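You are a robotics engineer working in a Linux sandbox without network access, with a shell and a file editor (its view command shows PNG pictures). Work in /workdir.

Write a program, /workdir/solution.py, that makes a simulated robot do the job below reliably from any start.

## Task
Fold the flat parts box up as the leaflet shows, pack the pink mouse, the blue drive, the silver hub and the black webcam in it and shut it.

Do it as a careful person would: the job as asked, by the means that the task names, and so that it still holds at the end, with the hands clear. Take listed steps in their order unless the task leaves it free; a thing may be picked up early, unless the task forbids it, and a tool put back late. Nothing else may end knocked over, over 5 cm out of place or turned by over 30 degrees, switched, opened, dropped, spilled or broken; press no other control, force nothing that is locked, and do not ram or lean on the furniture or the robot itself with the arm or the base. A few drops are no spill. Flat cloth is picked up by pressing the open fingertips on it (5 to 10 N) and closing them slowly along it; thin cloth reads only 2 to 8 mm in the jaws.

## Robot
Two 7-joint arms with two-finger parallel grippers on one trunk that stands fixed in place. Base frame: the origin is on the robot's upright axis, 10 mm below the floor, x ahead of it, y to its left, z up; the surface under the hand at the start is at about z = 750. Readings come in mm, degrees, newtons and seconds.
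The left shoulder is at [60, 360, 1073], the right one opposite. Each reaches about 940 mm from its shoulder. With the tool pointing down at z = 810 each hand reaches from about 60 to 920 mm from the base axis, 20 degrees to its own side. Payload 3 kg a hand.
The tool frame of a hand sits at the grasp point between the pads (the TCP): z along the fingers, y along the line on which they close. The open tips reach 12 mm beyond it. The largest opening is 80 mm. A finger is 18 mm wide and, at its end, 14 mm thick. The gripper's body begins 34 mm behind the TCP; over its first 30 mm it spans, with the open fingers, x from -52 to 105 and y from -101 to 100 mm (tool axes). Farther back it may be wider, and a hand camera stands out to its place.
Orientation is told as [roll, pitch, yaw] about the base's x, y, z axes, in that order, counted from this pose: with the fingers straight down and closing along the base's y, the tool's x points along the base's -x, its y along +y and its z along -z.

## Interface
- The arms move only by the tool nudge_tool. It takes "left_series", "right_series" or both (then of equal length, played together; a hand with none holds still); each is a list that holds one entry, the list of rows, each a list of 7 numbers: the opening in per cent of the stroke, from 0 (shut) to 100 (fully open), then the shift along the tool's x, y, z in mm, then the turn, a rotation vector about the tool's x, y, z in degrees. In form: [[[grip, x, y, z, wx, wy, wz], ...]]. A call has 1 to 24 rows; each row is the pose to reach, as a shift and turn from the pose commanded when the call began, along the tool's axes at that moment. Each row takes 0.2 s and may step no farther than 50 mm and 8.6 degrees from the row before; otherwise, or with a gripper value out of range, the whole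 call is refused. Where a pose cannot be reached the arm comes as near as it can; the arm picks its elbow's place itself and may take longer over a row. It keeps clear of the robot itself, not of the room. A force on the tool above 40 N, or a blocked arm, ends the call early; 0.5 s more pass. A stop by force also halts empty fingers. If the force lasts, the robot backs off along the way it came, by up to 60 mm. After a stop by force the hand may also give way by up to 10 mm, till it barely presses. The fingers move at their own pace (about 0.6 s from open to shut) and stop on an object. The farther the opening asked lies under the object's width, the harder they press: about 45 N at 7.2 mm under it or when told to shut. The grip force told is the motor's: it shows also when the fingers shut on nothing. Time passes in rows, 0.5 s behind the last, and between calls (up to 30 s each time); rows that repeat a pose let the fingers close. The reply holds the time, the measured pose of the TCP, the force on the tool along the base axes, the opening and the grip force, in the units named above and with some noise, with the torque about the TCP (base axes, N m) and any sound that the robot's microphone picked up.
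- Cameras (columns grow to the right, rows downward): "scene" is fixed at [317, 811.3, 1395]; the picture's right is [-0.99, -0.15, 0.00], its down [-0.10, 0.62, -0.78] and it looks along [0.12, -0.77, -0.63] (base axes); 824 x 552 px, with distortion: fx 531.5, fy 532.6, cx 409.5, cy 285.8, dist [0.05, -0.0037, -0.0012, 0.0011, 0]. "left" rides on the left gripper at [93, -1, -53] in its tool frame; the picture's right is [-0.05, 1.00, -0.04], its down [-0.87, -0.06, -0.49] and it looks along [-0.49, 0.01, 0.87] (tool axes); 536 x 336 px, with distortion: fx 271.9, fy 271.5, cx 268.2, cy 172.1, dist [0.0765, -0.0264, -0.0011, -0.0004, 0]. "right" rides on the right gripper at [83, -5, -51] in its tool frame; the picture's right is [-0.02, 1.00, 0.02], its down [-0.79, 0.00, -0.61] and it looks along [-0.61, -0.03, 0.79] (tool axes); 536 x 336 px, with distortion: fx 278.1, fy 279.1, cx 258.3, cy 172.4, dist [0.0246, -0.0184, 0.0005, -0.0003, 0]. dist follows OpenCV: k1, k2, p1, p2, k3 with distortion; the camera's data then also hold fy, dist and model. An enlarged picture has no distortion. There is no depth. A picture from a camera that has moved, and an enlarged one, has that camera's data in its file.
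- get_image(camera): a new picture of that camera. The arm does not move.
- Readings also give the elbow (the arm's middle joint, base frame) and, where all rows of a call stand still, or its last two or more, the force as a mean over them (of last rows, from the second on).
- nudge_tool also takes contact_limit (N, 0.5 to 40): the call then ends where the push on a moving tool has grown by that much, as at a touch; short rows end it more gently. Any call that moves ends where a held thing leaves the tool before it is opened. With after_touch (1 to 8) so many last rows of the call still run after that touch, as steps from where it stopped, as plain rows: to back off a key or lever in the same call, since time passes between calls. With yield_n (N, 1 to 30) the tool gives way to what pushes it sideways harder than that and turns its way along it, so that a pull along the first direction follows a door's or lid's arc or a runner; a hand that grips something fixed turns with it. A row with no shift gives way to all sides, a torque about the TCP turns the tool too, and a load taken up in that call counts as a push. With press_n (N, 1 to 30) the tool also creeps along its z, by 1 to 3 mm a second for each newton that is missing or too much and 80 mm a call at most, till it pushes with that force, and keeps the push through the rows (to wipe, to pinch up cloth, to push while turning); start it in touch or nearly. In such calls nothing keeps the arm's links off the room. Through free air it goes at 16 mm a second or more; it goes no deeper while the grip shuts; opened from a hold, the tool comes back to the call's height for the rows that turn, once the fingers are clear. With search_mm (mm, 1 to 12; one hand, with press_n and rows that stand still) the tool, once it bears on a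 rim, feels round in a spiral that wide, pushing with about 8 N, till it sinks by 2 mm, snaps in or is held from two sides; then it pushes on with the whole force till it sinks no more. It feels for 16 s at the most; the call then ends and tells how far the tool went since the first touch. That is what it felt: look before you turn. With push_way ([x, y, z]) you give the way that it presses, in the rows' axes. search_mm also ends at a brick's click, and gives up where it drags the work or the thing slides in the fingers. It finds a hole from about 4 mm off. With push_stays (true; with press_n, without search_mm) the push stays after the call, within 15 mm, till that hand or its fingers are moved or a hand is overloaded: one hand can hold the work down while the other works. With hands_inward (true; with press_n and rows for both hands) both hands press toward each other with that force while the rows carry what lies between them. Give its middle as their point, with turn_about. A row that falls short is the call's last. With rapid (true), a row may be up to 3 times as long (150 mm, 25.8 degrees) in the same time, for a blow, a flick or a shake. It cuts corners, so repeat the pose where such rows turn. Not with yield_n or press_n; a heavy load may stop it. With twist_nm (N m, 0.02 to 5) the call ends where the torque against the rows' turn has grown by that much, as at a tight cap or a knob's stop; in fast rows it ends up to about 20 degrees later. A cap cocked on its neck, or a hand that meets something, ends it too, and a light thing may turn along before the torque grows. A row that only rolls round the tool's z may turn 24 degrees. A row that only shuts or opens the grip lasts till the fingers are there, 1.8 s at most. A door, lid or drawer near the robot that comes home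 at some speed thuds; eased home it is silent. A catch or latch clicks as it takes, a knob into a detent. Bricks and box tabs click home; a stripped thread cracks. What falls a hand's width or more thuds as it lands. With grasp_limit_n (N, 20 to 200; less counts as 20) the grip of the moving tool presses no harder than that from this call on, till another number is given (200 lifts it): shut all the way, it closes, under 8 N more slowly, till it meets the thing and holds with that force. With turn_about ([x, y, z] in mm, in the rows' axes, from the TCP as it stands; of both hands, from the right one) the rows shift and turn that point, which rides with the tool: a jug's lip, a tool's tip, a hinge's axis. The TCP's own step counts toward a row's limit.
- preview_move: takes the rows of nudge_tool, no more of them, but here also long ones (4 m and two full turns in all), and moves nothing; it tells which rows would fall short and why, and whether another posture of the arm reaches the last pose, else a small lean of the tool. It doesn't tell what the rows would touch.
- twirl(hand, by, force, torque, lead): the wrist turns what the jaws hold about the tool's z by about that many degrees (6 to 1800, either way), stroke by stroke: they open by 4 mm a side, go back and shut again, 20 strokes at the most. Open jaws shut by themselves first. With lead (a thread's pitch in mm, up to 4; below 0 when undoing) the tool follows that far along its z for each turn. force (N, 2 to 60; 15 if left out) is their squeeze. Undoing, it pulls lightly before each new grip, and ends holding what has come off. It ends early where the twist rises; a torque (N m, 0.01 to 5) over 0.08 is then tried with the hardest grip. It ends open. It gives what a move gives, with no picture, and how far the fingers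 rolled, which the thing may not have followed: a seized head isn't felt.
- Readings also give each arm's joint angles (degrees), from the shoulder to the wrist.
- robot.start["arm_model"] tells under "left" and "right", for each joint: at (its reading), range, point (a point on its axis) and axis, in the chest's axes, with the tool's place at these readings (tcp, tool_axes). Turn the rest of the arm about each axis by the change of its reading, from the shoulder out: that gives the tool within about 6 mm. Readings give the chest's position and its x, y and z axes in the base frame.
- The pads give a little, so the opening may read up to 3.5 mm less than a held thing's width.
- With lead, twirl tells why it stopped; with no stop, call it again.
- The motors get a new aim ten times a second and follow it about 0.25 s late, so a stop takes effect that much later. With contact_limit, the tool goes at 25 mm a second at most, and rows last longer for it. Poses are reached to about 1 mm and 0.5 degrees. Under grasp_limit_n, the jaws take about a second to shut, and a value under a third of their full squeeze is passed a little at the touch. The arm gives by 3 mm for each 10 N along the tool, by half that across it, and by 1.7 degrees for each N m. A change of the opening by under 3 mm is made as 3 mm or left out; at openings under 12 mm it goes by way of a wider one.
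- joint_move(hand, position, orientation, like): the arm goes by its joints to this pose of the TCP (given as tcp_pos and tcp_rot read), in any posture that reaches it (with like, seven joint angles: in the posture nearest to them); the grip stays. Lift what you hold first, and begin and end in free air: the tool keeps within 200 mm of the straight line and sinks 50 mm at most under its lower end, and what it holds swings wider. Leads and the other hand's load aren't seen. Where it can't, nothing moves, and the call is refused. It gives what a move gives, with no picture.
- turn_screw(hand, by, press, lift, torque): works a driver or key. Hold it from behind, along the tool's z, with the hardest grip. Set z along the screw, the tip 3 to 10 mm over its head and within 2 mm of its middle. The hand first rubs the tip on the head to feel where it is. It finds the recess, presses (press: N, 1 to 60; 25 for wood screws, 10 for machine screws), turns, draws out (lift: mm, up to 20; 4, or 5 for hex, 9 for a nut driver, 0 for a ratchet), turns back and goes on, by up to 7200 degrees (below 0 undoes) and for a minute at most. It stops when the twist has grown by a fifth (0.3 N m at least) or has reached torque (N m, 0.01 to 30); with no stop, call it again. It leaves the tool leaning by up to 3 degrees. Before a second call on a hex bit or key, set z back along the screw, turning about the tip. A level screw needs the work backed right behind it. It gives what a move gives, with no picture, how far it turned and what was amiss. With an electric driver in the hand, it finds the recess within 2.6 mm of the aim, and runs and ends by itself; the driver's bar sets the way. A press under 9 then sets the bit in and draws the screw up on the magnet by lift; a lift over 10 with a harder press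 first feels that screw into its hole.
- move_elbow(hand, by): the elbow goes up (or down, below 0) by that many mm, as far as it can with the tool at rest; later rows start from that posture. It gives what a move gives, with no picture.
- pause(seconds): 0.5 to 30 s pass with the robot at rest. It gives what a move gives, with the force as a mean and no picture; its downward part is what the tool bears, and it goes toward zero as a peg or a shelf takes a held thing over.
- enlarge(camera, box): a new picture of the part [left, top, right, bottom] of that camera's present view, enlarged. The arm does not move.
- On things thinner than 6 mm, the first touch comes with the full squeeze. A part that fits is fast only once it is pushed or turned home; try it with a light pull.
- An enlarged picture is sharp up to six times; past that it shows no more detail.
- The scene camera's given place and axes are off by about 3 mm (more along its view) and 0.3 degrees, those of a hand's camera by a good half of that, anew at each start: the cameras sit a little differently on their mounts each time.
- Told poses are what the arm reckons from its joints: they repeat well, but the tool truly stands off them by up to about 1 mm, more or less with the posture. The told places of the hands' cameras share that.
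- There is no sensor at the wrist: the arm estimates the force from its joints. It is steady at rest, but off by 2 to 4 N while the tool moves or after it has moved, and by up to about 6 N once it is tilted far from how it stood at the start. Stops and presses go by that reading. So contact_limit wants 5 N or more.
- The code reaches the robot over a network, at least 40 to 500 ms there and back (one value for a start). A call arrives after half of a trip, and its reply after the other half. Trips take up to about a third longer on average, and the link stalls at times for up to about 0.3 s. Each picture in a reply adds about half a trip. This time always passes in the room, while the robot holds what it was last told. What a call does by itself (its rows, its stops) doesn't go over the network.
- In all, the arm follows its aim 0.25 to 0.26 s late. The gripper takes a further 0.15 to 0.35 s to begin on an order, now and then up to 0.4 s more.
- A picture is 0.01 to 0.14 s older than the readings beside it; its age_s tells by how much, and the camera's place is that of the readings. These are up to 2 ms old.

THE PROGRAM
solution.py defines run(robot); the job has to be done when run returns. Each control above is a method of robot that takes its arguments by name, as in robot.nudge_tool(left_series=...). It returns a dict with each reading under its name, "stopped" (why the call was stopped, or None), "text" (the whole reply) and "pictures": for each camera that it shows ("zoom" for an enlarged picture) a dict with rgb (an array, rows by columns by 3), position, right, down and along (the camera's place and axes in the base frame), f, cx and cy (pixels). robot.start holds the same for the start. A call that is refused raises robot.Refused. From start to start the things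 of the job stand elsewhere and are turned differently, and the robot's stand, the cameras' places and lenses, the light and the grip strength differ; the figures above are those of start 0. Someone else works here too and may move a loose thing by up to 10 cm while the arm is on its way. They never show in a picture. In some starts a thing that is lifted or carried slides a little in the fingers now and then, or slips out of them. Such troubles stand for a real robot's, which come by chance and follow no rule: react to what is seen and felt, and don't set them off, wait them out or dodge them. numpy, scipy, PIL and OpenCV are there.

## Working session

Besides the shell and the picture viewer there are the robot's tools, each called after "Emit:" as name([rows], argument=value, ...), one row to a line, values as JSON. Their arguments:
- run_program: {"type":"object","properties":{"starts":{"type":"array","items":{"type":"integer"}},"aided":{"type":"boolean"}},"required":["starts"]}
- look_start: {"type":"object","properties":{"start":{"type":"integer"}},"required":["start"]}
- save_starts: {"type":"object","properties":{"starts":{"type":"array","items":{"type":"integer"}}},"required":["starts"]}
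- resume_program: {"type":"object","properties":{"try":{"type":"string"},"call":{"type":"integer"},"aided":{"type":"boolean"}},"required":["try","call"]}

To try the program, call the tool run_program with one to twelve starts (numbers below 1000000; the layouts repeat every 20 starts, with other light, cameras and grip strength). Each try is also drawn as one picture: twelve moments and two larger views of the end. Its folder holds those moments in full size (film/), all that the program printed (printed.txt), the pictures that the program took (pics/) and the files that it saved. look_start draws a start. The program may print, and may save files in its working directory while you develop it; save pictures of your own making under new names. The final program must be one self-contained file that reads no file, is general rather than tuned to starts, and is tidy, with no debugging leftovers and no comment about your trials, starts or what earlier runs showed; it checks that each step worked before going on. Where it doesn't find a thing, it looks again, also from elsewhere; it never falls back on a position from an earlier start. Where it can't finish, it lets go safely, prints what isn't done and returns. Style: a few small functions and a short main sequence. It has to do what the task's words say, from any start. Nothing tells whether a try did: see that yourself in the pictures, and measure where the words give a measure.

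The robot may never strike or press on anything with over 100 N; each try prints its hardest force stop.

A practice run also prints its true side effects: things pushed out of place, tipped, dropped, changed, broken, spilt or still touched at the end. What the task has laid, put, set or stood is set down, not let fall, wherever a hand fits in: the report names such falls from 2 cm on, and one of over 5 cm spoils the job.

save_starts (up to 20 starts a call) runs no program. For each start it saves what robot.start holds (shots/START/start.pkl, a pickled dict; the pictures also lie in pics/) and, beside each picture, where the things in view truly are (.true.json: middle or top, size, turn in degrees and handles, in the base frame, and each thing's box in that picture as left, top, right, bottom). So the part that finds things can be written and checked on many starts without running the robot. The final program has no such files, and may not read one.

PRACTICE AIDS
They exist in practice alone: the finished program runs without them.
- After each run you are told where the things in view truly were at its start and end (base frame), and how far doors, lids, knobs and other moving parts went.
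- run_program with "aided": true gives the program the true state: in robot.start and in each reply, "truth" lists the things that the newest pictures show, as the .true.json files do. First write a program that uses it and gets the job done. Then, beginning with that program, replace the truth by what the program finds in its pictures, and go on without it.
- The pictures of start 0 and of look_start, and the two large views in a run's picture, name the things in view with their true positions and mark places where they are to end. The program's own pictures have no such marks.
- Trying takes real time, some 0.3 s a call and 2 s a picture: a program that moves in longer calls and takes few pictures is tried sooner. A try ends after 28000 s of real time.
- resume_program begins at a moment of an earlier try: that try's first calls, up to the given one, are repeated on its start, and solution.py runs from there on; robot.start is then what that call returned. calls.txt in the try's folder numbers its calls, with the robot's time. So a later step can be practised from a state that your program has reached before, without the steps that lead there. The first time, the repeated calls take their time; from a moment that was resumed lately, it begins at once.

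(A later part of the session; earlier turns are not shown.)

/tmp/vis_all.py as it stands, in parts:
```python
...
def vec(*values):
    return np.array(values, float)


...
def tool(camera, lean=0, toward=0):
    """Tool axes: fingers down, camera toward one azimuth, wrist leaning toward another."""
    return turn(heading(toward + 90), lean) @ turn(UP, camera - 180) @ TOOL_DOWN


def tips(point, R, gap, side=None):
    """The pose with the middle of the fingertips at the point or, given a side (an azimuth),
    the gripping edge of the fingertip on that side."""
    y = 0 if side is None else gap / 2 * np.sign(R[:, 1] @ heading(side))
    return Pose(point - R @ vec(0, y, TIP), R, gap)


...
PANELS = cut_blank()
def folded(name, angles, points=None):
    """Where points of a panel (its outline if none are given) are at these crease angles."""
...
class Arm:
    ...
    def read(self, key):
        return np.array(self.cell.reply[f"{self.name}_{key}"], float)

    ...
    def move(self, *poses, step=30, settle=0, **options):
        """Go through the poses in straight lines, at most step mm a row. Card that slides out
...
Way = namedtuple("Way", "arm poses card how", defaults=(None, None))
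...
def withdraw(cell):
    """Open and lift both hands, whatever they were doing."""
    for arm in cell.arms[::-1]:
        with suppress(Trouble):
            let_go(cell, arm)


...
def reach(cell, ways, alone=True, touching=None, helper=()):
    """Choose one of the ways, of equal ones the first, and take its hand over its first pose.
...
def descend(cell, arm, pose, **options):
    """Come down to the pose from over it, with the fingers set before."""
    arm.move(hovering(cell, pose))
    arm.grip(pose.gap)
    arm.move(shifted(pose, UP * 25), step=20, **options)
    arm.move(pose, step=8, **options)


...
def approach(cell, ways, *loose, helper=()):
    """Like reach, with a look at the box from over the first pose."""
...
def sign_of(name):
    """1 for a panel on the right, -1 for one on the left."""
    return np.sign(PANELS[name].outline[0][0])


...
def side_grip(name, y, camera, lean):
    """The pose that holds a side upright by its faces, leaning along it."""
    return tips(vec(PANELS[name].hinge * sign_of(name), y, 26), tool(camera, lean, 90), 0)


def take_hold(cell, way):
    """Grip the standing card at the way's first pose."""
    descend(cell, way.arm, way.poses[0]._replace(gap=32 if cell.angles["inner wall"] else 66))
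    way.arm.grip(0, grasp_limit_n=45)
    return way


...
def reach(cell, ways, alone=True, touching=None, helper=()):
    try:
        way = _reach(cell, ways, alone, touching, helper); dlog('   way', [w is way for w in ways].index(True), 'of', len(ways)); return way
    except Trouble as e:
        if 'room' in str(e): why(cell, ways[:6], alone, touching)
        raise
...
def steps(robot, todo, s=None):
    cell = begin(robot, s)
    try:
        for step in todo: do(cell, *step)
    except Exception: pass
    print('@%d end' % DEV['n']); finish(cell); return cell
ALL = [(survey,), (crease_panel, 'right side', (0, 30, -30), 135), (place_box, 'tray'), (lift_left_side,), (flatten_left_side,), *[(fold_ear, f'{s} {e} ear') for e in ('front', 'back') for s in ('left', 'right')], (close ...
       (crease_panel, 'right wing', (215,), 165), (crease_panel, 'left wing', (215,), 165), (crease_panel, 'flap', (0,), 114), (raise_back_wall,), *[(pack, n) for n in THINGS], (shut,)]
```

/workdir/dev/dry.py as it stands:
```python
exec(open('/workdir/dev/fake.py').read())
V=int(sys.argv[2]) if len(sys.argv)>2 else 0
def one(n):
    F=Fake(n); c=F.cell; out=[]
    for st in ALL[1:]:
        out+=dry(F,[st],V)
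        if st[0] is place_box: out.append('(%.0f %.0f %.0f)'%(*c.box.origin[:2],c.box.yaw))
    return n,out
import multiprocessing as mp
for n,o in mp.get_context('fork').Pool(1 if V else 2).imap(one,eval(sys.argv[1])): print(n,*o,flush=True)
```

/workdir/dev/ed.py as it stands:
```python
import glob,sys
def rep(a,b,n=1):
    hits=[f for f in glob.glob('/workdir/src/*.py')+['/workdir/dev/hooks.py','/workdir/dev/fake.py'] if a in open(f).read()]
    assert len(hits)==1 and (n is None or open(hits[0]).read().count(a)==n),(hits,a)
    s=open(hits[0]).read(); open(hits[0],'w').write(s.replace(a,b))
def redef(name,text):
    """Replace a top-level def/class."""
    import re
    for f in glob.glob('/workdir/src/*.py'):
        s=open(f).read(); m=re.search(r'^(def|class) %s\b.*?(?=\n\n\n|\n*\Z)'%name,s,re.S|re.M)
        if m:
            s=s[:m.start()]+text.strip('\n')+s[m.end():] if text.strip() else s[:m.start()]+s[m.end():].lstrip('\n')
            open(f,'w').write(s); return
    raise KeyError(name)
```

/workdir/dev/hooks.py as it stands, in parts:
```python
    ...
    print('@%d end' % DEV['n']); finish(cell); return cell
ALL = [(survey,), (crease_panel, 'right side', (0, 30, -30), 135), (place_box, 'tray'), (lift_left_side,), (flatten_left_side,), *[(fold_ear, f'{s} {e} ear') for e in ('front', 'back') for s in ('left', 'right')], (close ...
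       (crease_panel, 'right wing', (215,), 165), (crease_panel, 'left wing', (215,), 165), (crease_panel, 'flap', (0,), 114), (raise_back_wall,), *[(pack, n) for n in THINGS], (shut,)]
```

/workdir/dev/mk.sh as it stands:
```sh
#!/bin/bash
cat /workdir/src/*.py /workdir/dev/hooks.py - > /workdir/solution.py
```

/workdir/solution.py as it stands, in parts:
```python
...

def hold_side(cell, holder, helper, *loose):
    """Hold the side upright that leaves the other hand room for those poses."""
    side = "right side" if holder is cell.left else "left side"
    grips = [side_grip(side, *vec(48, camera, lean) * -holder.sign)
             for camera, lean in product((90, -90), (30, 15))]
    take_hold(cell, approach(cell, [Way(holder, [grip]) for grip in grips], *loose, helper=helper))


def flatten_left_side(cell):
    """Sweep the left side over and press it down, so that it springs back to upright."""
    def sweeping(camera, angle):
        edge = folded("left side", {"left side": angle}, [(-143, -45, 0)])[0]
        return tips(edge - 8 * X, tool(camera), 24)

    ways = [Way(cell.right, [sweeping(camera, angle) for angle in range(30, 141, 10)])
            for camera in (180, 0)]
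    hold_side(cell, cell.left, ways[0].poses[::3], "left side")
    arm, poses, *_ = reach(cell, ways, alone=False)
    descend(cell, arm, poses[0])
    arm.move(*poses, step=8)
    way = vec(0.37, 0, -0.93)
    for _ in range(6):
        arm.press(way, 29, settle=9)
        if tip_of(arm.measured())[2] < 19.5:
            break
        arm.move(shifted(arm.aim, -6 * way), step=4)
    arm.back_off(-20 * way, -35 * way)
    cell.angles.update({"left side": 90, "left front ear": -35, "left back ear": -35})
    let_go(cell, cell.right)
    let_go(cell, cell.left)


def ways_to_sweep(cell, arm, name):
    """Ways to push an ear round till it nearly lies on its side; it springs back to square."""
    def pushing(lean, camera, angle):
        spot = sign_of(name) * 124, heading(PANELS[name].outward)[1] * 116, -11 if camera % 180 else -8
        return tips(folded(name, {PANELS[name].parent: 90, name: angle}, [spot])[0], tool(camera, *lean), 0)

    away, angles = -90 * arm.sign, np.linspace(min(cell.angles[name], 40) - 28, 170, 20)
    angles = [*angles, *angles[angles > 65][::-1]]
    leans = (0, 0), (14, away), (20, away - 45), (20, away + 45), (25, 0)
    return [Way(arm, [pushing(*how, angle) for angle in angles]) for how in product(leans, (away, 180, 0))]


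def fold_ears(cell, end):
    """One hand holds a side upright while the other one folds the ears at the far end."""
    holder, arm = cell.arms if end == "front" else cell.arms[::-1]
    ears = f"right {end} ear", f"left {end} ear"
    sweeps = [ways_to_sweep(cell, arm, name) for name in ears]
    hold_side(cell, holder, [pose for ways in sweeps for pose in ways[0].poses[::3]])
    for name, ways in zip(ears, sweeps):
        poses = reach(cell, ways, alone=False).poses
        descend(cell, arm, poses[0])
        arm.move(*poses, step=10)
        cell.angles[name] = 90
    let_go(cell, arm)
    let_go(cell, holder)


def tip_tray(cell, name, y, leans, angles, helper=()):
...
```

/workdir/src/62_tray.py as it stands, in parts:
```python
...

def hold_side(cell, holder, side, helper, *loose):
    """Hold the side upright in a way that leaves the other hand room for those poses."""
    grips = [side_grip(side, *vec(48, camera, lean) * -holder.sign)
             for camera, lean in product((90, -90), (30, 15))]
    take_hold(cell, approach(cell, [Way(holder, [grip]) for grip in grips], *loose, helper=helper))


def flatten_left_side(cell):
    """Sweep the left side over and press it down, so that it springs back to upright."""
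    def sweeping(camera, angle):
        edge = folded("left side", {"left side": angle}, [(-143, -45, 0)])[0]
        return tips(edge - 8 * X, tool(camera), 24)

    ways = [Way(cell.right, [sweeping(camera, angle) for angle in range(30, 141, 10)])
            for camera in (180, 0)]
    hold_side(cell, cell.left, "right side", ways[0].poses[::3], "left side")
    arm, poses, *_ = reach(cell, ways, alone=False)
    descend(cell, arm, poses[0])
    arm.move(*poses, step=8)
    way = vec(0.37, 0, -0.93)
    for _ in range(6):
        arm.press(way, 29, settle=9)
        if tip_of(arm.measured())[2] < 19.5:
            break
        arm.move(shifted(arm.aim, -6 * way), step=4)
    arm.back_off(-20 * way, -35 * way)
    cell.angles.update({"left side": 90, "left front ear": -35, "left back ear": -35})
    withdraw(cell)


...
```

```bash
cd /workdir && export OMP_NUM_THREADS=1 && cat > /tmp/e.py <<'E'
exec(open('/workdir/dev/ed.py').read())
redef('hold_side','''
def hold_side(cell, holder, helper, *loose):
    """Hold the side that leaves the other hand room for those poses."""
    side = "right side" if holder is cell.left else "left side"
    grips = [side_grip(side, *vec(48, camera, lean) * -holder.sign)
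             for camera, lean in product((90, -90), (30, 15))]
    take_hold(cell, approach(cell, [Way(holder, [grip]) for grip in grips], *loose, helper=helper))
''')
rep('hold_side(cell, cell.left, "right side", ways[0]','hold_side(cell, cell.left, ways[0]')
redef('fold_ear','''
def ways_to_sweep(cell, arm, name):
    """Ways to push an ear round. On the side that is not held, the hand turns with the ear and
    pushes it near the floor, or that side would give way."""
    def pushing(lean, camera, angle):
        spot = sign_of(name) * (124 if held else 111), -arm.sign * 116, -11 if camera % 180 else -8
        R = tool(camera if held else camera + max(angle, 0), *lean)
        return tips(folded(name, {PANELS[name].parent: 90, name: angle}, [spot])[0], R, 0)

    held, away = sign_of(name) == arm.sign, -90 * arm.sign
    angles = np.linspace(min(cell.angles[name], 40) - 30, 172, 20)
    leans = (0, 0), (14, away), (20, away - 45), (20, away + 45), (25, 0)
    return [Way(arm, [pushing(*how, angle) for angle in (*angles, *angles[angles > 65][::-1])])
            for how in product(leans, (away, 180, 0) if held else (180, 0))]


def fold_ear(cell, name):
    """One hand holds the box, the other pushes the ear nearly onto its side: it springs back to square."""
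    holder, arm = cell.arms if "front" in name else cell.arms[::-1]
    ways = ways_to_sweep(cell, arm, name)
    hold_side(cell, holder, ways[0].poses[::3])
    poses = reach(cell, ways, alone=False).poses
    descend(cell, arm, poses[0])
    arm.move(*poses, step=10)
    cell.angles[name] = 90
    withdraw(cell)
''')
E
python3 /tmp/e.py;  python3 dev/dry.py "[0,4,9,18,12,7,14,1]"
```

```text
0 (464 223 -5) (484 216 -17)
4 (641 221 -12) (621 141 -12)
9 (447 268 9) (434 281 -7)
18 (456 322 13) (456 255 -5)
12 (438 306 11) (398 346 -7)
7 (482 165 2) (462 252 -6)
14 (465 147 4) (438 300 -4)
1 (531 152 -3) (538 165 -13)
```

```bash
cd /workdir && dev/mk.sh <<'E'
def run(robot): steps(robot, ALL)
E
```

```text
(no output)
```

Emit:
run_program(starts=[9,4,1], aided=true)

```text
start 9: the program ran to its end; ended at 1099 s after 617 calls; force stops 0; side effects: sp box lid is still touched; picture: runs/097_start9/film.png
truly, at the start (base frame, mm): flat parts box middle [434.0, 261.0, 733.0], turned 21.0 degrees; pink mouse middle [483.0, -56.0, 747.0], turned 158.0 degrees; flat parts box inside top [434.0, 263.0, 734.0], turned 21.0 degrees; blue drive middle [576.0, -207.0, 739.0], turned -40.0 degrees; silver hub middle [363.0, -105.0, 740.0], turned 102.0 degrees; black webcam middle [345.0, 20.0, 745.0], turned 89.0 degrees; flat parts box right side middle [550.0, 306.0, 733.0], turned to 0.0 degrees (shut 90.0, open 0.0); flat parts box right front ear middle [588.0, 206.0, 733.0], turned to -0.0 degrees (shut 90.0, open 0.0); flat parts box right back ear middle [513.0, 402.0, 733.0], turned to 0.0 degrees (shut 90.0, open 0.0); flat parts box front wall middle [471.0, 164.0, 733.0], turned to -0.0 degrees (shut 90.0, open 0.0); flat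 parts box back wall middle [397.0, 359.0, 733.0], turned to -0.0 degrees (shut 90.0, open 0.0); flat parts box wall top middle [481.0, 140.0, 733.0], turned to -0.0 degrees (shut 90.0, open 0.0); flat parts box inner wall middle [490.0, 116.0, 733.0], turned to 0.0 degrees (shut 90.0, open 0.0); flat parts box left side middle [318.0, 217.0, 733.0], turned to 0.0 degrees (shut 90.0, open 0.0); box leaflet middle [775.0, 163.0, 864.0], turned -82.0 degrees; flat parts box right lid wing middle [468.0, 495.0, 733.0], turned to 0.0 degrees (shut 90.0, open 0.0)
truly, at the end (base frame, mm): flat parts box middle [446.0, 331.0, 738.0], turned -3.0 degrees; pink mouse middle [483.0, -56.0, 747.0], turned 158.0 degrees; flat parts box inside top [446.0, 333.0, 740.0], turned -3.0 degrees; blue drive middle [576.0, -207.0, 739.0], turned -40.0 degrees; silver hub middle [363.0, -105.0, 740.0], turned 102.0 degrees; black webcam middle [345.0, 20.0, 745.0], turned 89.0 degrees; flat parts box right lid wing middle [570.0, 531.0, 748.0], turned to 1.5 degrees (shut 90.0, open 0.0); flat parts box lid middle [456.0, 533.0, 747.0], turned to -0.9 degrees (shut 90.0, open 0.0); flat parts box right back ear middle [527.0, 412.0, 755.0], turned to 80.2 degrees (shut 90.0, open 0.0); flat parts box lid flap middle [460.0, 627.0, 758.0], turned to 0.7 degrees (shut 90.0, open 0.0); flat parts box back wall middle [451.0, 435.0, 736.0], turned to 11.4 degrees (shut 90.0, open 0.0); flat parts box right side middle [548.0, 328.0, 761.0], turned to 89.0 degrees (shut 90.0, open 0.0); flat parts box left back ear middle [374.0, 416.0, 755.0], turned to 85.9 degrees (shut 90.0, open 0.0); flat parts box left lid wing middle [342.0, 542.0, 747.0], turned to 0.4 degrees (shut 90.0, open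 0.0); flat parts box right front ear middle [516.0, 252.0, 767.0], turned to 89.6 degrees (shut 90.0, open 0.0); flat parts box left side middle [345.0, 338.0, 761.0], turned to 90.6 degrees (shut 90.0, open 0.0)
truly, parts that move: flat parts box right side turns from 90 (shut) to 0 (open) degrees: 0 at the start, 0 to 117 on the way, 89 at the end; flat parts box right front ear turns from 90 (shut) to 0 (open) degrees: -0 at the start, -0 to 146.5 on the way, 89.6 at the end; flat parts box right back ear turns from 90 (shut) to 0 (open) degrees: 0 at the start, -0.2 to 110.9 on the way, 80.2 at the end; flat parts box front wall turns from 90 (shut) to 0 (open) degrees: -0 at the start, -0 to 91 on the way, 89.4 at the end; flat parts box back wall turns from 90 (shut) to 0 (open) degrees: -0 at the start, -1.6 to 79.6 on the way, 11.4 at the end; flat parts box wall top turns from 90 (shut) to 0 (open) degrees: -0 at the start, -0 to 98.9 on the way, 87.8 at the end; flat parts box inner wall turns from 90 (shut) to 0 (open) degrees: 0 at the start, 0 to 110.8 on the way, 91.3 at the end; flat parts box left side turns from 90 (shut) to 0 (open) degrees: 0 at the start, 0 to 159.6 on the way, 90.6 at the end
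@0 survey  
@27 crease_panel rs rs=66 e2:0,1:14,2:31,1:66,1:66 
@108 place_box t e1 
@118 lift_left_si ls=46 e2 
@140 flatten_left lbe=-35 lfe=-33 ls=93 e1 
@165 fold_ear lfe lfe=90 ls=84 e0 
@185 fold_ear rfe rfe=87 e1 
@205 fold_ear lbe lbe=87 ls=90 e0 
@224 fold_ear rbe rbe=81 rs=57 e1 
@245 close_front_ fw=89 iw=90 rs=90 wt=89 e5,1 
@297 place_box l e2 
@309 raise_back_w bw=26 e1 
@320 lay_lid_down bw=2 e2 
@338 crease_panel rw bw=11 e6:1,7:1,7:1,8:1,8:1,8:1,9:1,10:1,9:1,9:1,9:1,9:1,10:2,9:2 FAIL the right wing does not stay up
@617 end

start 4: the program ran to its end; ended at 471 s after 270 calls; force stops 1, the hardest at 49 N; side effects: sp box inner is still touched; sp box right side is still touched; picture: runs/097_start4/film.png
truly, at the start (base frame, mm): flat parts box middle [688.0, 201.0, 740.0], turned -8.0 degrees; pink mouse middle [567.0, -206.0, 755.0], turned 26.0 degrees; flat parts box inside top [688.0, 202.0, 742.0], turned -8.0 degrees; blue drive middle [813.0, -132.0, 747.0], turned 157.0 degrees; silver hub middle [558.0, -101.0, 748.0], turned -19.0 degrees; black webcam middle [678.0, -19.0, 751.0], turned -13.0 degrees; flat parts box left side middle [565.0, 218.0, 740.0], turned to 0.0 degrees (shut 90.0, open 0.0); flat parts box left back ear middle [580.0, 321.0, 740.0], turned to 0.0 degrees (shut 90.0, open 0.0); flat parts box left front ear middle [550.0, 113.0, 740.0], turned to -0.0 degrees (shut 90.0, open 0.0); flat parts box back wall middle [703.0, 304.0, 740.0], turned to -0.0 degrees (shut 90.0, open 0.0); flat parts box left lid wing middle [604.0, 421.0, 740.0], turned to 0.0 degrees (shut 90.0, open 0.0); flat parts box front wall middle [673.0, 97.0, 740.0], turned to -0.0 degrees (shut 90.0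, open 0.0); flat parts box wall top middle [669.0, 72.0, 740.0], turned to -0.0 degrees (shut 90.0, open 0.0); flat parts box lid middle [717.0, 402.0, 740.0], turned to 0.0 degrees (shut 90.0, open 0.0); flat parts box inner wall middle [666.0, 47.0, 740.0], turned to 0.0 degrees (shut 90.0, open 0.0); flat parts box right side middle [811.0, 183.0, 740.0], turned to 0.0 degrees (shut 90.0, open 0.0)
truly, at the end (base frame, mm): flat parts box middle [626.0, 230.0, 740.0], turned -14.0 degrees; pink mouse middle [567.0, -206.0, 755.0], turned 26.0 degrees; flat parts box inside top [626.0, 231.0, 742.0], turned -14.0 degrees; blue drive middle [813.0, -132.0, 747.0], turned 157.0 degrees; silver hub middle [558.0, -101.0, 748.0], turned -19.0 degrees; black webcam middle [678.0, -19.0, 751.0], turned -13.0 degrees; flat parts box wall top middle [607.0, 155.0, 785.0], turned to 84.8 degrees (shut 90.0, open 0.0); flat parts box inner wall middle [613.0, 179.0, 785.0], turned to 5.9 degrees (shut 90.0, open 0.0); flat parts box front wall middle [606.0, 151.0, 763.0], turned to 90.9 degrees (shut 90.0, open 0.0); flat parts box right back ear middle [720.0, 292.0, 762.0], turned to 79.9 degrees (shut 90.0, open 0.0); flat parts box right side middle [724.0, 205.0, 763.0], turned to 90.6 degrees (shut 90.0, open 0.0); flat parts box left front ear middle [538.0, 176.0, 762.0], turned to 99.7 degrees (shut 90.0, open 0.0); flat parts box right front ear middle [679.0, 141.0, 762.0], turned to 99.6 degrees (shut 90.0, open 0.0); flat parts box left side middle [528.0, 254.0, 763.0], turned to 91.7 degrees (shut 90.0, open 0.0); flat parts box back wall middle [651.0, 331.0, 740.0], turned to 0.0 degrees (shut 90.0, open 0.0); flat parts box right lid wing middle [786.0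, 402.0, 741.0], turned to 1.3 degrees (shut 90.0, open 0.0)
truly, parts that move: flat parts box left side turns from 90 (shut) to 0 (open) degrees: 0 at the start, 0 to 159.3 on the way, 91.7 at the end; flat parts box left back ear turns from 90 (shut) to 0 (open) degrees: 0 at the start, -68.8 to 141.1 on the way, 86.7 at the end; flat parts box left front ear turns from 90 (shut) to 0 (open) degrees: -0 at the start, -65.1 to 170.4 on the way, 99.7 at the end; flat parts box back wall turns from 90 (shut) to 0 (open) degrees: -0 at the start, -1.6 to 7.8 on the way, 0 at the end; flat parts box left lid wing turns from 90 (shut) to 0 (open) degrees: 0 at the start, 0 to 0.3 on the way, 0.3 at the end; flat parts box front wall turns from 90 (shut) to 0 (open) degrees: -0 at the start, -1.4 to 91.5 on the way, 90.9 at the end; flat parts box wall top turns from 90 (shut) to 0 (open) degrees: -0 at the start, -0 to 89.5 on the way, 84.8 at the end; flat parts box lid turns from 90 (shut) to 0 (open) degrees: 0 at the start, -0.7 to 12 on the way, -0 at the end
@0 survey  
@25 crease_panel rs rs=65 e1:0,1:15,1:31,1:65 
@105 place_box t e1 
@115 lift_left_si ls=46 e1 
@137 flatten_left lbe=-34 lfe=-33 ls=92 e1 
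@163 fold_ear lfe lfe=89 ls=85 e1 
@184 fold_ear rfe rfe=87 e0 
@204 fold_ear lbe lbe=87 ls=90 e4 
@223 fold_ear rbe rbe=80 rs=57 e1 
@244 close_front_ fw=91 iw=6 lfe=100 rfe=100 rs=91 wt=85 e2 #270 roll_fron 49 N  FAIL the right arm stopped in row 3 (right hand): the force on the tool pas
@270 end

start 1: the program ran to its end; ended at 55 s after 28 calls; force stops 0; side effects: none; picture: runs/097_start1/film.png
truly, at the start (base frame, mm): flat parts box middle [618.0, 72.0, 736.0], turned 11.0 degrees; pink mouse middle [644.0, -190.0, 749.0], turned 68.0 degrees; flat parts box inside top [618.0, 73.0, 738.0], turned 11.0 degrees; blue drive middle [450.0, -144.0, 744.0], turned -64.0 degrees; silver hub middle [668.0, -310.0, 744.0], turned -136.0 degrees; black webcam middle [473.0, -292.0, 747.0], turned -49.0 degrees; flat parts box left side middle [496.0, 48.0, 736.0], turned to 0.0 degrees (shut 90.0, open 0.0); flat parts box left back ear middle [477.0, 150.0, 736.0], turned to 0.0 degrees (shut 90.0, open 0.0); flat parts box left front ear middle [517.0, -57.0, 736.0], turned to -0.0 degrees (shut 90.0, open 0.0); flat parts box back wall middle [598.0, 174.0, 736.0], turned to -0.0 degrees (shut 90.0, open 0.0); flat parts box left lid wing middle [467.0, 252.0, 736.0], turned to 0.0 degrees (shut 90.0, open 0.0); flat parts box front wall middle [638.0, -31.0, 736.0], turned to -0.0 degrees (shut 90.0, open 0.0); flat parts box wall top middle [643.0, -56.0, 736.0], turned to -0.0 degrees (shut 90.0, open 0.0); flat parts box lid middle [579.0, 271.0, 736.0], turned to 0.0 degrees (shut 90.0, open 0.0); flat parts box inner wall middle [648.0, -81.0, 736.0], turned to 0.0 degrees (shut 90.0, open 0.0); flat parts box right side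 middle [740.0, 95.0, 736.0], turned to 0.0 degrees (shut 90.0, open 0.0)
truly, at the end (base frame, mm): flat parts box middle [618.0, 72.0, 736.0], turned 11.0 degrees; pink mouse middle [644.0, -190.0, 749.0], turned 68.0 degrees; flat parts box inside top [618.0, 73.0, 738.0], turned 11.0 degrees; blue drive middle [450.0, -144.0, 744.0], turned -64.0 degrees; silver hub middle [668.0, -310.0, 744.0], turned -136.0 degrees; black webcam middle [473.0, -292.0, 747.0], turned -49.0 degrees; flat parts box right side middle [740.0, 95.0, 736.0], turned to 0.0 degrees (shut 90.0, open 0.0); box leaflet middle [884.0, 141.0, 867.0], turned -92.0 degrees; flat parts box right front ear middle [761.0, -10.0, 736.0], turned to 0.0 degrees (shut 90.0, open 0.0); flat parts box front wall middle [638.0, -31.0, 736.0], turned to 0.0 degrees (shut 90.0, open 0.0); flat parts box right back ear middle [720.0, 197.0, 736.0], turned to 0.0 degrees (shut 90.0, open 0.0); flat parts box wall top middle [643.0, -56.0, 736.0], turned to -0.0 degrees (shut 90.0, open 0.0); flat parts box back wall middle [599.0, 174.0, 736.0], turned to -0.0 degrees (shut 90.0, open 0.0); flat parts box inner wall middle [648.0, -81.0, 736.0], turned to -0.0 degrees (shut 90.0, open 0.0); flat parts box left side middle [497.0, 48.0, 736.0], turned to 0.0 degrees (shut 90.0, open 0.0); flat parts box left front ear middle [517.0, -57.0, 736.0], turned to 0.0 degrees (shut 90.0, open 0.0)
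truly, parts that move: flat parts box left side turns from 90 (shut) to 0 (open) degrees: 0 at the start, 0 to 0 on the way, 0 at the end; flat parts box left back ear turns from 90 (shut) to 0 (open) degrees: 0 at the start, 0 to 0 on the way, 0 at the end; flat parts box left front ear turns from 90 (shut) to 0 (open) degrees: -0 at the start, -0 to -0 on the way, 0 at the end; flat parts box back wall turns from 90 (shut) to 0 (open) degrees: -0 at the start, -0 to -0 on the way, -0 at the end; flat parts box left lid wing turns from 90 (shut) to 0 (open) degrees: 0 at the start, 0 to 0 on the way, 0 at the end; flat parts box front wall turns from 90 (shut) to 0 (open) degrees: -0 at the start, -0 to -0 on the way, 0 at the end; flat parts box wall top turns from 90 (shut) to 0 (open) degrees: -0 at the start, -0 to -0 on the way, -0 at the end; flat parts box lid turns from 90 (shut) to 0 (open) degrees: 0 at the start, 0 to 0 on the way, 0 at the end
@0 survey  
@28 crease_panel rs  R(no hand finds room) R(no hand finds room) R(no hand finds room) R(no hand finds room) FAIL no hand finds room
@28 end
```

```bash
cd /workdir && cat > dev/lg <<'E'
#!/bin/bash
# lg run start from to
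sed -n "/^#$3 /,/^#$4 /p" /workdir/runs/$(printf %03d $((10#$1)))_start$2/log.txt | grep -v "${5:-NOTHING}" | cut -c1-140
E
chmod +x dev/lg; grep -m6 why runs/097_start1/log.txt; dev/lg 97 4 246 271 descend; echo; dev/lg 97 9 247 362 "descend\|rise"
```

```text
  why l j6@3:41 rm@2:-14 ot@2:-14 cd@3:99 | j6@3:41 rm@2:-14 ot@2:-14 cd@3:99 | j2@2:41 rm@2:-14 ot@2:-14 cd@3:99 dq38 th99
  why l j7@3:-11 rm@2:-14 ot@2:-14 cd@3:99 | j7@3:-16 rm@2:-14 ot@2:-14 cd@3:99 | j7@0:-12 rm@2:-14 ot@2:-14 cd@3:99 dq340 th99
  why l j6@3:38 rm@2:-8 ot@2:-8 cd@3:99 | j6@3:38 rm@2:-8 ot@2:-8 cd@3:99 | j6@3:38 rm@2:-8 ot@2:-8 cd@3:99 dq39 th99
  why l j7@3:-14 rm@2:-8 ot@2:-8 cd@3:99 | j7@3:-14 rm@2:-8 ot@2:-8 cd@3:99 | j7@0:-10 rm@2:-8 ot@2:-8 cd@3:99 dq343 th99
  why l j4@2:37 rm@2:-20 ot@2:-20 cd@3:99 | j4@2:37 rm@2:-20 ot@2:-20 cd@3:99 | j4@2:37 rm@2:-20 ot@2:-20 cd@3:99 dq37 th99
  why l j7@3:-8 rm@2:-20 ot@2:-20 cd@3:99 | j7@3:-14 rm@2:-20 ot@2:-20 cd@3:99 | j7@0:-13 rm@2:-20 ot@2:-20 cd@3:99 dq338 th99
#246 reach l 102,48,110 ln0 F1,2,1 g32.0:0N box+1,-4,-1.3
   way 0 of 18
#247 LOOK True {} box-2,-0,-1.0
#252 take_hold l 103,48,32 ln33 F-2,0,11 g2.7:34N rs=90
#253 tip_tray l 102,12,97 ln1 F-0,2,0 g2.7:34N box+0,-19,-2.0 TILT25 bw=-2 fw=30 rs=86
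#254 tip_tray l 103,47,35 ln32 F-4,-4,18 g2.7:34N box+1,-8,+0.0 TILT8 bw=8 rs=89
#255 reach r -20,-191,110 ln15 F1,-0,1 g32.0:0N box+2,-8,+0.0 TILT8
   way 0 of 2
#260 roll_fron r -20,-178,38 ln15 F4,-0,1 g15.6:0N box+2,-8,+0.0 TILT7 fw=36
#261 roll_fron r -20,-168,50 ln22 F3,-1,-0 g29.6:0N box+2,-8,+0.0 TILT8 fw=45 iw=2 wt=2
#262 roll_fron r -20,-154,61 ln25 F3,1,-1 g43.5:0N box+2,-7,+0.0 TILT8 fw=56 wt=4
#263 roll_fron r -21,-134,68 ln25 F1,-3,-2 g43.2:0N box+1,-6,-1.0 TILT8 fw=68
#264 roll_fron r -20,-111,70 ln25 F1,-4,-0 g43.5:0N box+1,-6,-1.0 TILT8 fw=90 rfe=90
#265 roll_fron r -22,-96,65 ln25 F-5,-12,2 g42.5:0N box+2,+2,-2.0 TILT7 fw=92 iw=8 lfe=112 rfe=111 wt=21
#266 roll_fron r -20,-82,54 ln25 F-0,-9,0 g42.8:0N box+1,+6,-3.0 TILT3 bw=3 rs=91 wt=50
#267 roll_fron r -20,-77,47 ln25 F-2,-10,8 g32.3:0N box+1,+7,-3.0 bw=0 wt=58
#268 roll_fron r -18,-70,44 ln16 F1,-7,12 g28.9:0N box+1,+7,-2.0 iw=7 wt=85
#269 roll_fron r -18,-68,46 ln1 F-0,-8,26 g24.8:0N box+1,+7,-2.0 wt=90
#270 roll_fron r -17,-67,48 ln1 F2,-3,5 g27.5:0N box+2,+8,-2.0 lfe=100 ls=92 rfe=100 wt=85
   !! stopped in row 3 (right hand): 49 N 
FAIL the right arm stopped in row 3 (right hand): the force on the tool pas

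#247 reach l 101,48,110 ln0 F0,3,-1 g31.9:0N box+1,-3,-1.1
   way 0 of 18
#248 LOOK True {} box-4,-1,+0.1
#253 take_hold l 102,49,30 ln33 F-3,2,11 g2.8:34N rs=90
#254 tip_tray l 101,11,96 ln1 F0,1,-0 g2.8:34N box-1,-18,-1.9 TILT26 bw=-2 fw=30 rs=86
#255 tip_tray l 102,48,32 ln33 F-3,-4,19 g2.8:34N box+0,-4,+0.1 TILT5 bw=5 rs=90
#256 reach r -20,-191,110 ln15 F-1,-1,-1 g31.9:0N box+1,-3,+0.1 TILT5
   way 0 of 2
#261 roll_fron r -20,-178,39 ln15 F-1,-1,0 g15.5:0N box+1,-2,+0.1 TILT2 bw=2 fw=35
#262 roll_fron r -21,-167,50 ln22 F-2,-1,-2 g29.4:0N box+1,+1,-0.9 TILT2 fw=44 iw=2 wt=2
#263 roll_fron r -20,-153,60 ln25 F-1,-1,-3 g43.4:0N box+1,+1,-0.9 TILT2 fw=57 wt=4
#264 roll_fron r -20,-134,68 ln25 F-1,-1,-3 g43.1:0N box+1,+1,-0.9 TILT2 fw=71
#265 roll_fron r -20,-111,70 ln25 F0,-1,-2 g43.1:0N box+1,+1,-0.9 TILT2 fw=88 rfe=90
#266 roll_fron r -20,-93,65 ln25 F-3,-5,-1 g42.8:0N box-0,+2,-0.9 TILT2 fw=91 iw=12 lfe=95 rfe=95 wt=20
#267 roll_fron r -20,-82,53 ln25 F-3,-6,2 g42.8:0N box-0,+2,-0.9 TILT1 lfe=100 rfe=100 wt=47
#268 roll_fron r -20,-75,46 ln25 F-1,-4,6 g32.9:0N box+1,+3,-0.9 bw=0 iw=10 lfe=98 rfe=98 wt=67
#269 roll_fron r -19,-69,41 ln15 F-0,-2,4 g29.4:0N box+1,+3,-0.9 wt=91
#270 roll_fron r -18,-68,35 ln1 F-0,-1,11 g25.7:0N box+1,+3,-0.9 iw=25 lfe=93 rfe=94 wt=99
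#271 roll_fron r -20,-67,20 ln1 F-1,3,5 g29.1:2N box+1,+3,-0.9 iw=46
#272 roll_fron r -19,-69,12 ln10 F-1,-2,6 g29.4:5N box+1,+3,-0.9 iw=58 lfe=92 rfe=91
#273 roll_fron r -19,-75,12 ln9 F-4,-14,11 g11.5:32N box+0,+5,-0.9 iw=110 lfe=90 wt=71
#274 roll_fron r -19,-76,11 ln5 F2,2,4 g9.9:31N box+0,+3,-0.9
#275 roll_fron r -18,-77,11 ln2 F2,3,2 g9.3:28N box-0,+2,-0.9 rfe=90
#276 roll_fron r -19,-77,11 ln1 F3,5,1 g9.3:28N 
#277 roll_fron r -19,-77,11 ln5 F4,3,2 g10.2:31N 
#278 roll_fron r -19,-77,10 ln9 F5,6,2 g11.2:34N 
#279 roll_fron r -19,-76,10 ln13 F2,4,2 g12.7:34N 
#280 roll_fron r -19,-78,9 ln0 F2,0,1 g9.3:29N iw=100 wt=81
#281 roll_fron r -20,-78,9 ln7 F-1,-3,4 g10.5:32N box-0,+2,-0.9
#282 roll_fron r -19,-77,9 ln0 F1,2,2 g9.3:29N box-0,+2,-0.9
#283 let_go r -20,-78,8 ln0 F-0,2,-1 g32.2:0N 
#285 let_go l 102,49,29 ln33 F-0,3,1 g31.9:0N 
#288 stand_by l 30,244,280 ln0 F-1,2,2 g31.9:0N 
#289 reach r -0,-78,110 ln0 F-0,1,-1 g32.2:0N 
   way 0 of 2
#290 LOOK True {} 
#295 close_fro r 0,-77,49 ln0 F-1,-1,4 g80.0:0N 
#296 close_fro r 1,-75,48 ln0 F-8,-7,25 g80.0:0N iw=90 wt=89
===== place_box l
#299 stand_by r -93,-789,280 ln0 F0,-1,0 g80.0:0N 
#300 reach l 101,45,110 ln0 F-1,1,-1 g31.9:0N 
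   way 0 of 4
#301 LOOK True {} box-1,-1,+0.3
#306 take_hold l 101,46,26 ln0 F0,2,-0 g2.8:34N 
#307 place_box l 114,79,26 ln0 F-0,1,1 g2.8:34N box+7,+51,-9.7
#308 let_go l 102,45,26 ln0 F-1,1,0 g31.9:0N box+1,-2,+0.3
===== raise_back_w
#310 reach l 101,-21,110 ln0 F-1,1,0 g31.9:0N box+1,-2,+0.3
   way 2 of 8
#311 LOOK True {} 
#316 take_hold l 101,-20,26 ln25 F-1,3,-1 g2.8:34N 
#317 tip_tray l 101,99,108 ln61 F-0,2,3 g2.8:34N box-0,+77,+1.1 TILT80 bw=80 lbe=89 rbe=89
#318 tip_tray l 102,-20,29 ln24 F-1,5,7 g2.8:34N box+0,+2,+0.1 TILT2 bw=25 lbe=86 rbe=82
#319 let_go l 102,-20,28 ln24 F-1,3,0 g31.9:0N box+0,+2,+0.1
===== lay_lid_down
#322 stand_by l -13,191,279 ln0 F-1,1,1 g31.9:0N box+0,+2,+0.1
#323 reach r -1,-78,155 ln0 F-1,-0,-1 g80.0:0N box+0,+2,+0.1
   way 0 of 2
#324 LOOK True {'bw': 26} box-2,+1,+0.1
#329 take_hold r 0,-78,24 ln0 F1,1,-0 g9.6:34N box-2,+1,+0.1
#330 reach l -0,191,144 ln0 F-1,2,0 g31.9:0N box-2,+1,+0.1
   way 0 of 2
#335 lay_lid_d l -0,215,4 ln0 F-1,2,0 g59.8:0N box-2,+1,+0.1 bw=2 l=-2
#337 let_go r 0,-78,24 ln0 F2,-1,1 g31.6:0N box-2,+1,+0.1
===== crease_panel rw
#339 stand_by r 42,-849,280 ln0 F1,0,-0 g31.6:0N box-2,+1,+0.1 bw=8 rbe=81
#340 reach l 102,215,109 ln0 F-0,1,0 g59.8:0N box-2,+1,+0.1
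   way 0 of 2
#341 LOOK True {'rw': 1} box-2,+4,+0.5
#346 roll_edge l 101,215,2 ln2 F-5,1,6 g71.9:0N box-2,+5,+0.5 TILT8 l=-0
#347 roll_edge l 101,215,1 ln2 F-13,-1,26 g71.9:0N box-2,+5,+0.5 TILT8
#348 roll_edge l 102,215,1 ln2 F-8,-2,27 g71.0:7N box-1,+5,+0.5 TILT8
#349 roll_edge l 102,215,1 ln2 F-8,-2,27 g70.7:6N box-1,+5,+0.5 TILT8
#350 roll_edge l 99,215,3 ln1 F-11,1,25 g64.5:7N box-1,+5,+0.5 TILT8
#351 roll_edge l 98,215,6 ln6 F-8,-1,24 g63.2:3N box-1,+5,+0.5 TILT8
#352 roll_edge l 98,215,9 ln11 F-9,-4,27 g62.9:2N box-1,+5,+0.5 TILT8
#353 roll_edge l 96,215,12 ln16 F-7,-2,28 g59.8:0N box-1,+5,+0.5 TILT8
#354 roll_edge l 95,215,14 ln19 F-5,0,28 g59.5:0N box-1,+5,+0.5 TILT8
#355 lift_off l 98,216,17 ln19 F-0,0,15 g68.5:0N box-2,+5,+0.5 TILT8
#356 lift_off l 97,215,27 ln20 F-1,1,-1 g69.1:0N box-2,+4,+0.5 TILT4
#357 lift_off l 102,215,36 ln20 F-2,2,-1 g80.0:0N box-2,+4,+0.5 TILT1
#359 reach l 102,215,130 ln5 F-1,1,0 g80.0:0N box-2,+4,+0.5
#360 reach l 101,215,110 ln0 F-1,2,0 g80.0:0N box-2,+4,+0.5
   way 0 of 2
#361 LOOK True {'rw': 1} box-2,+5,+0.6
```

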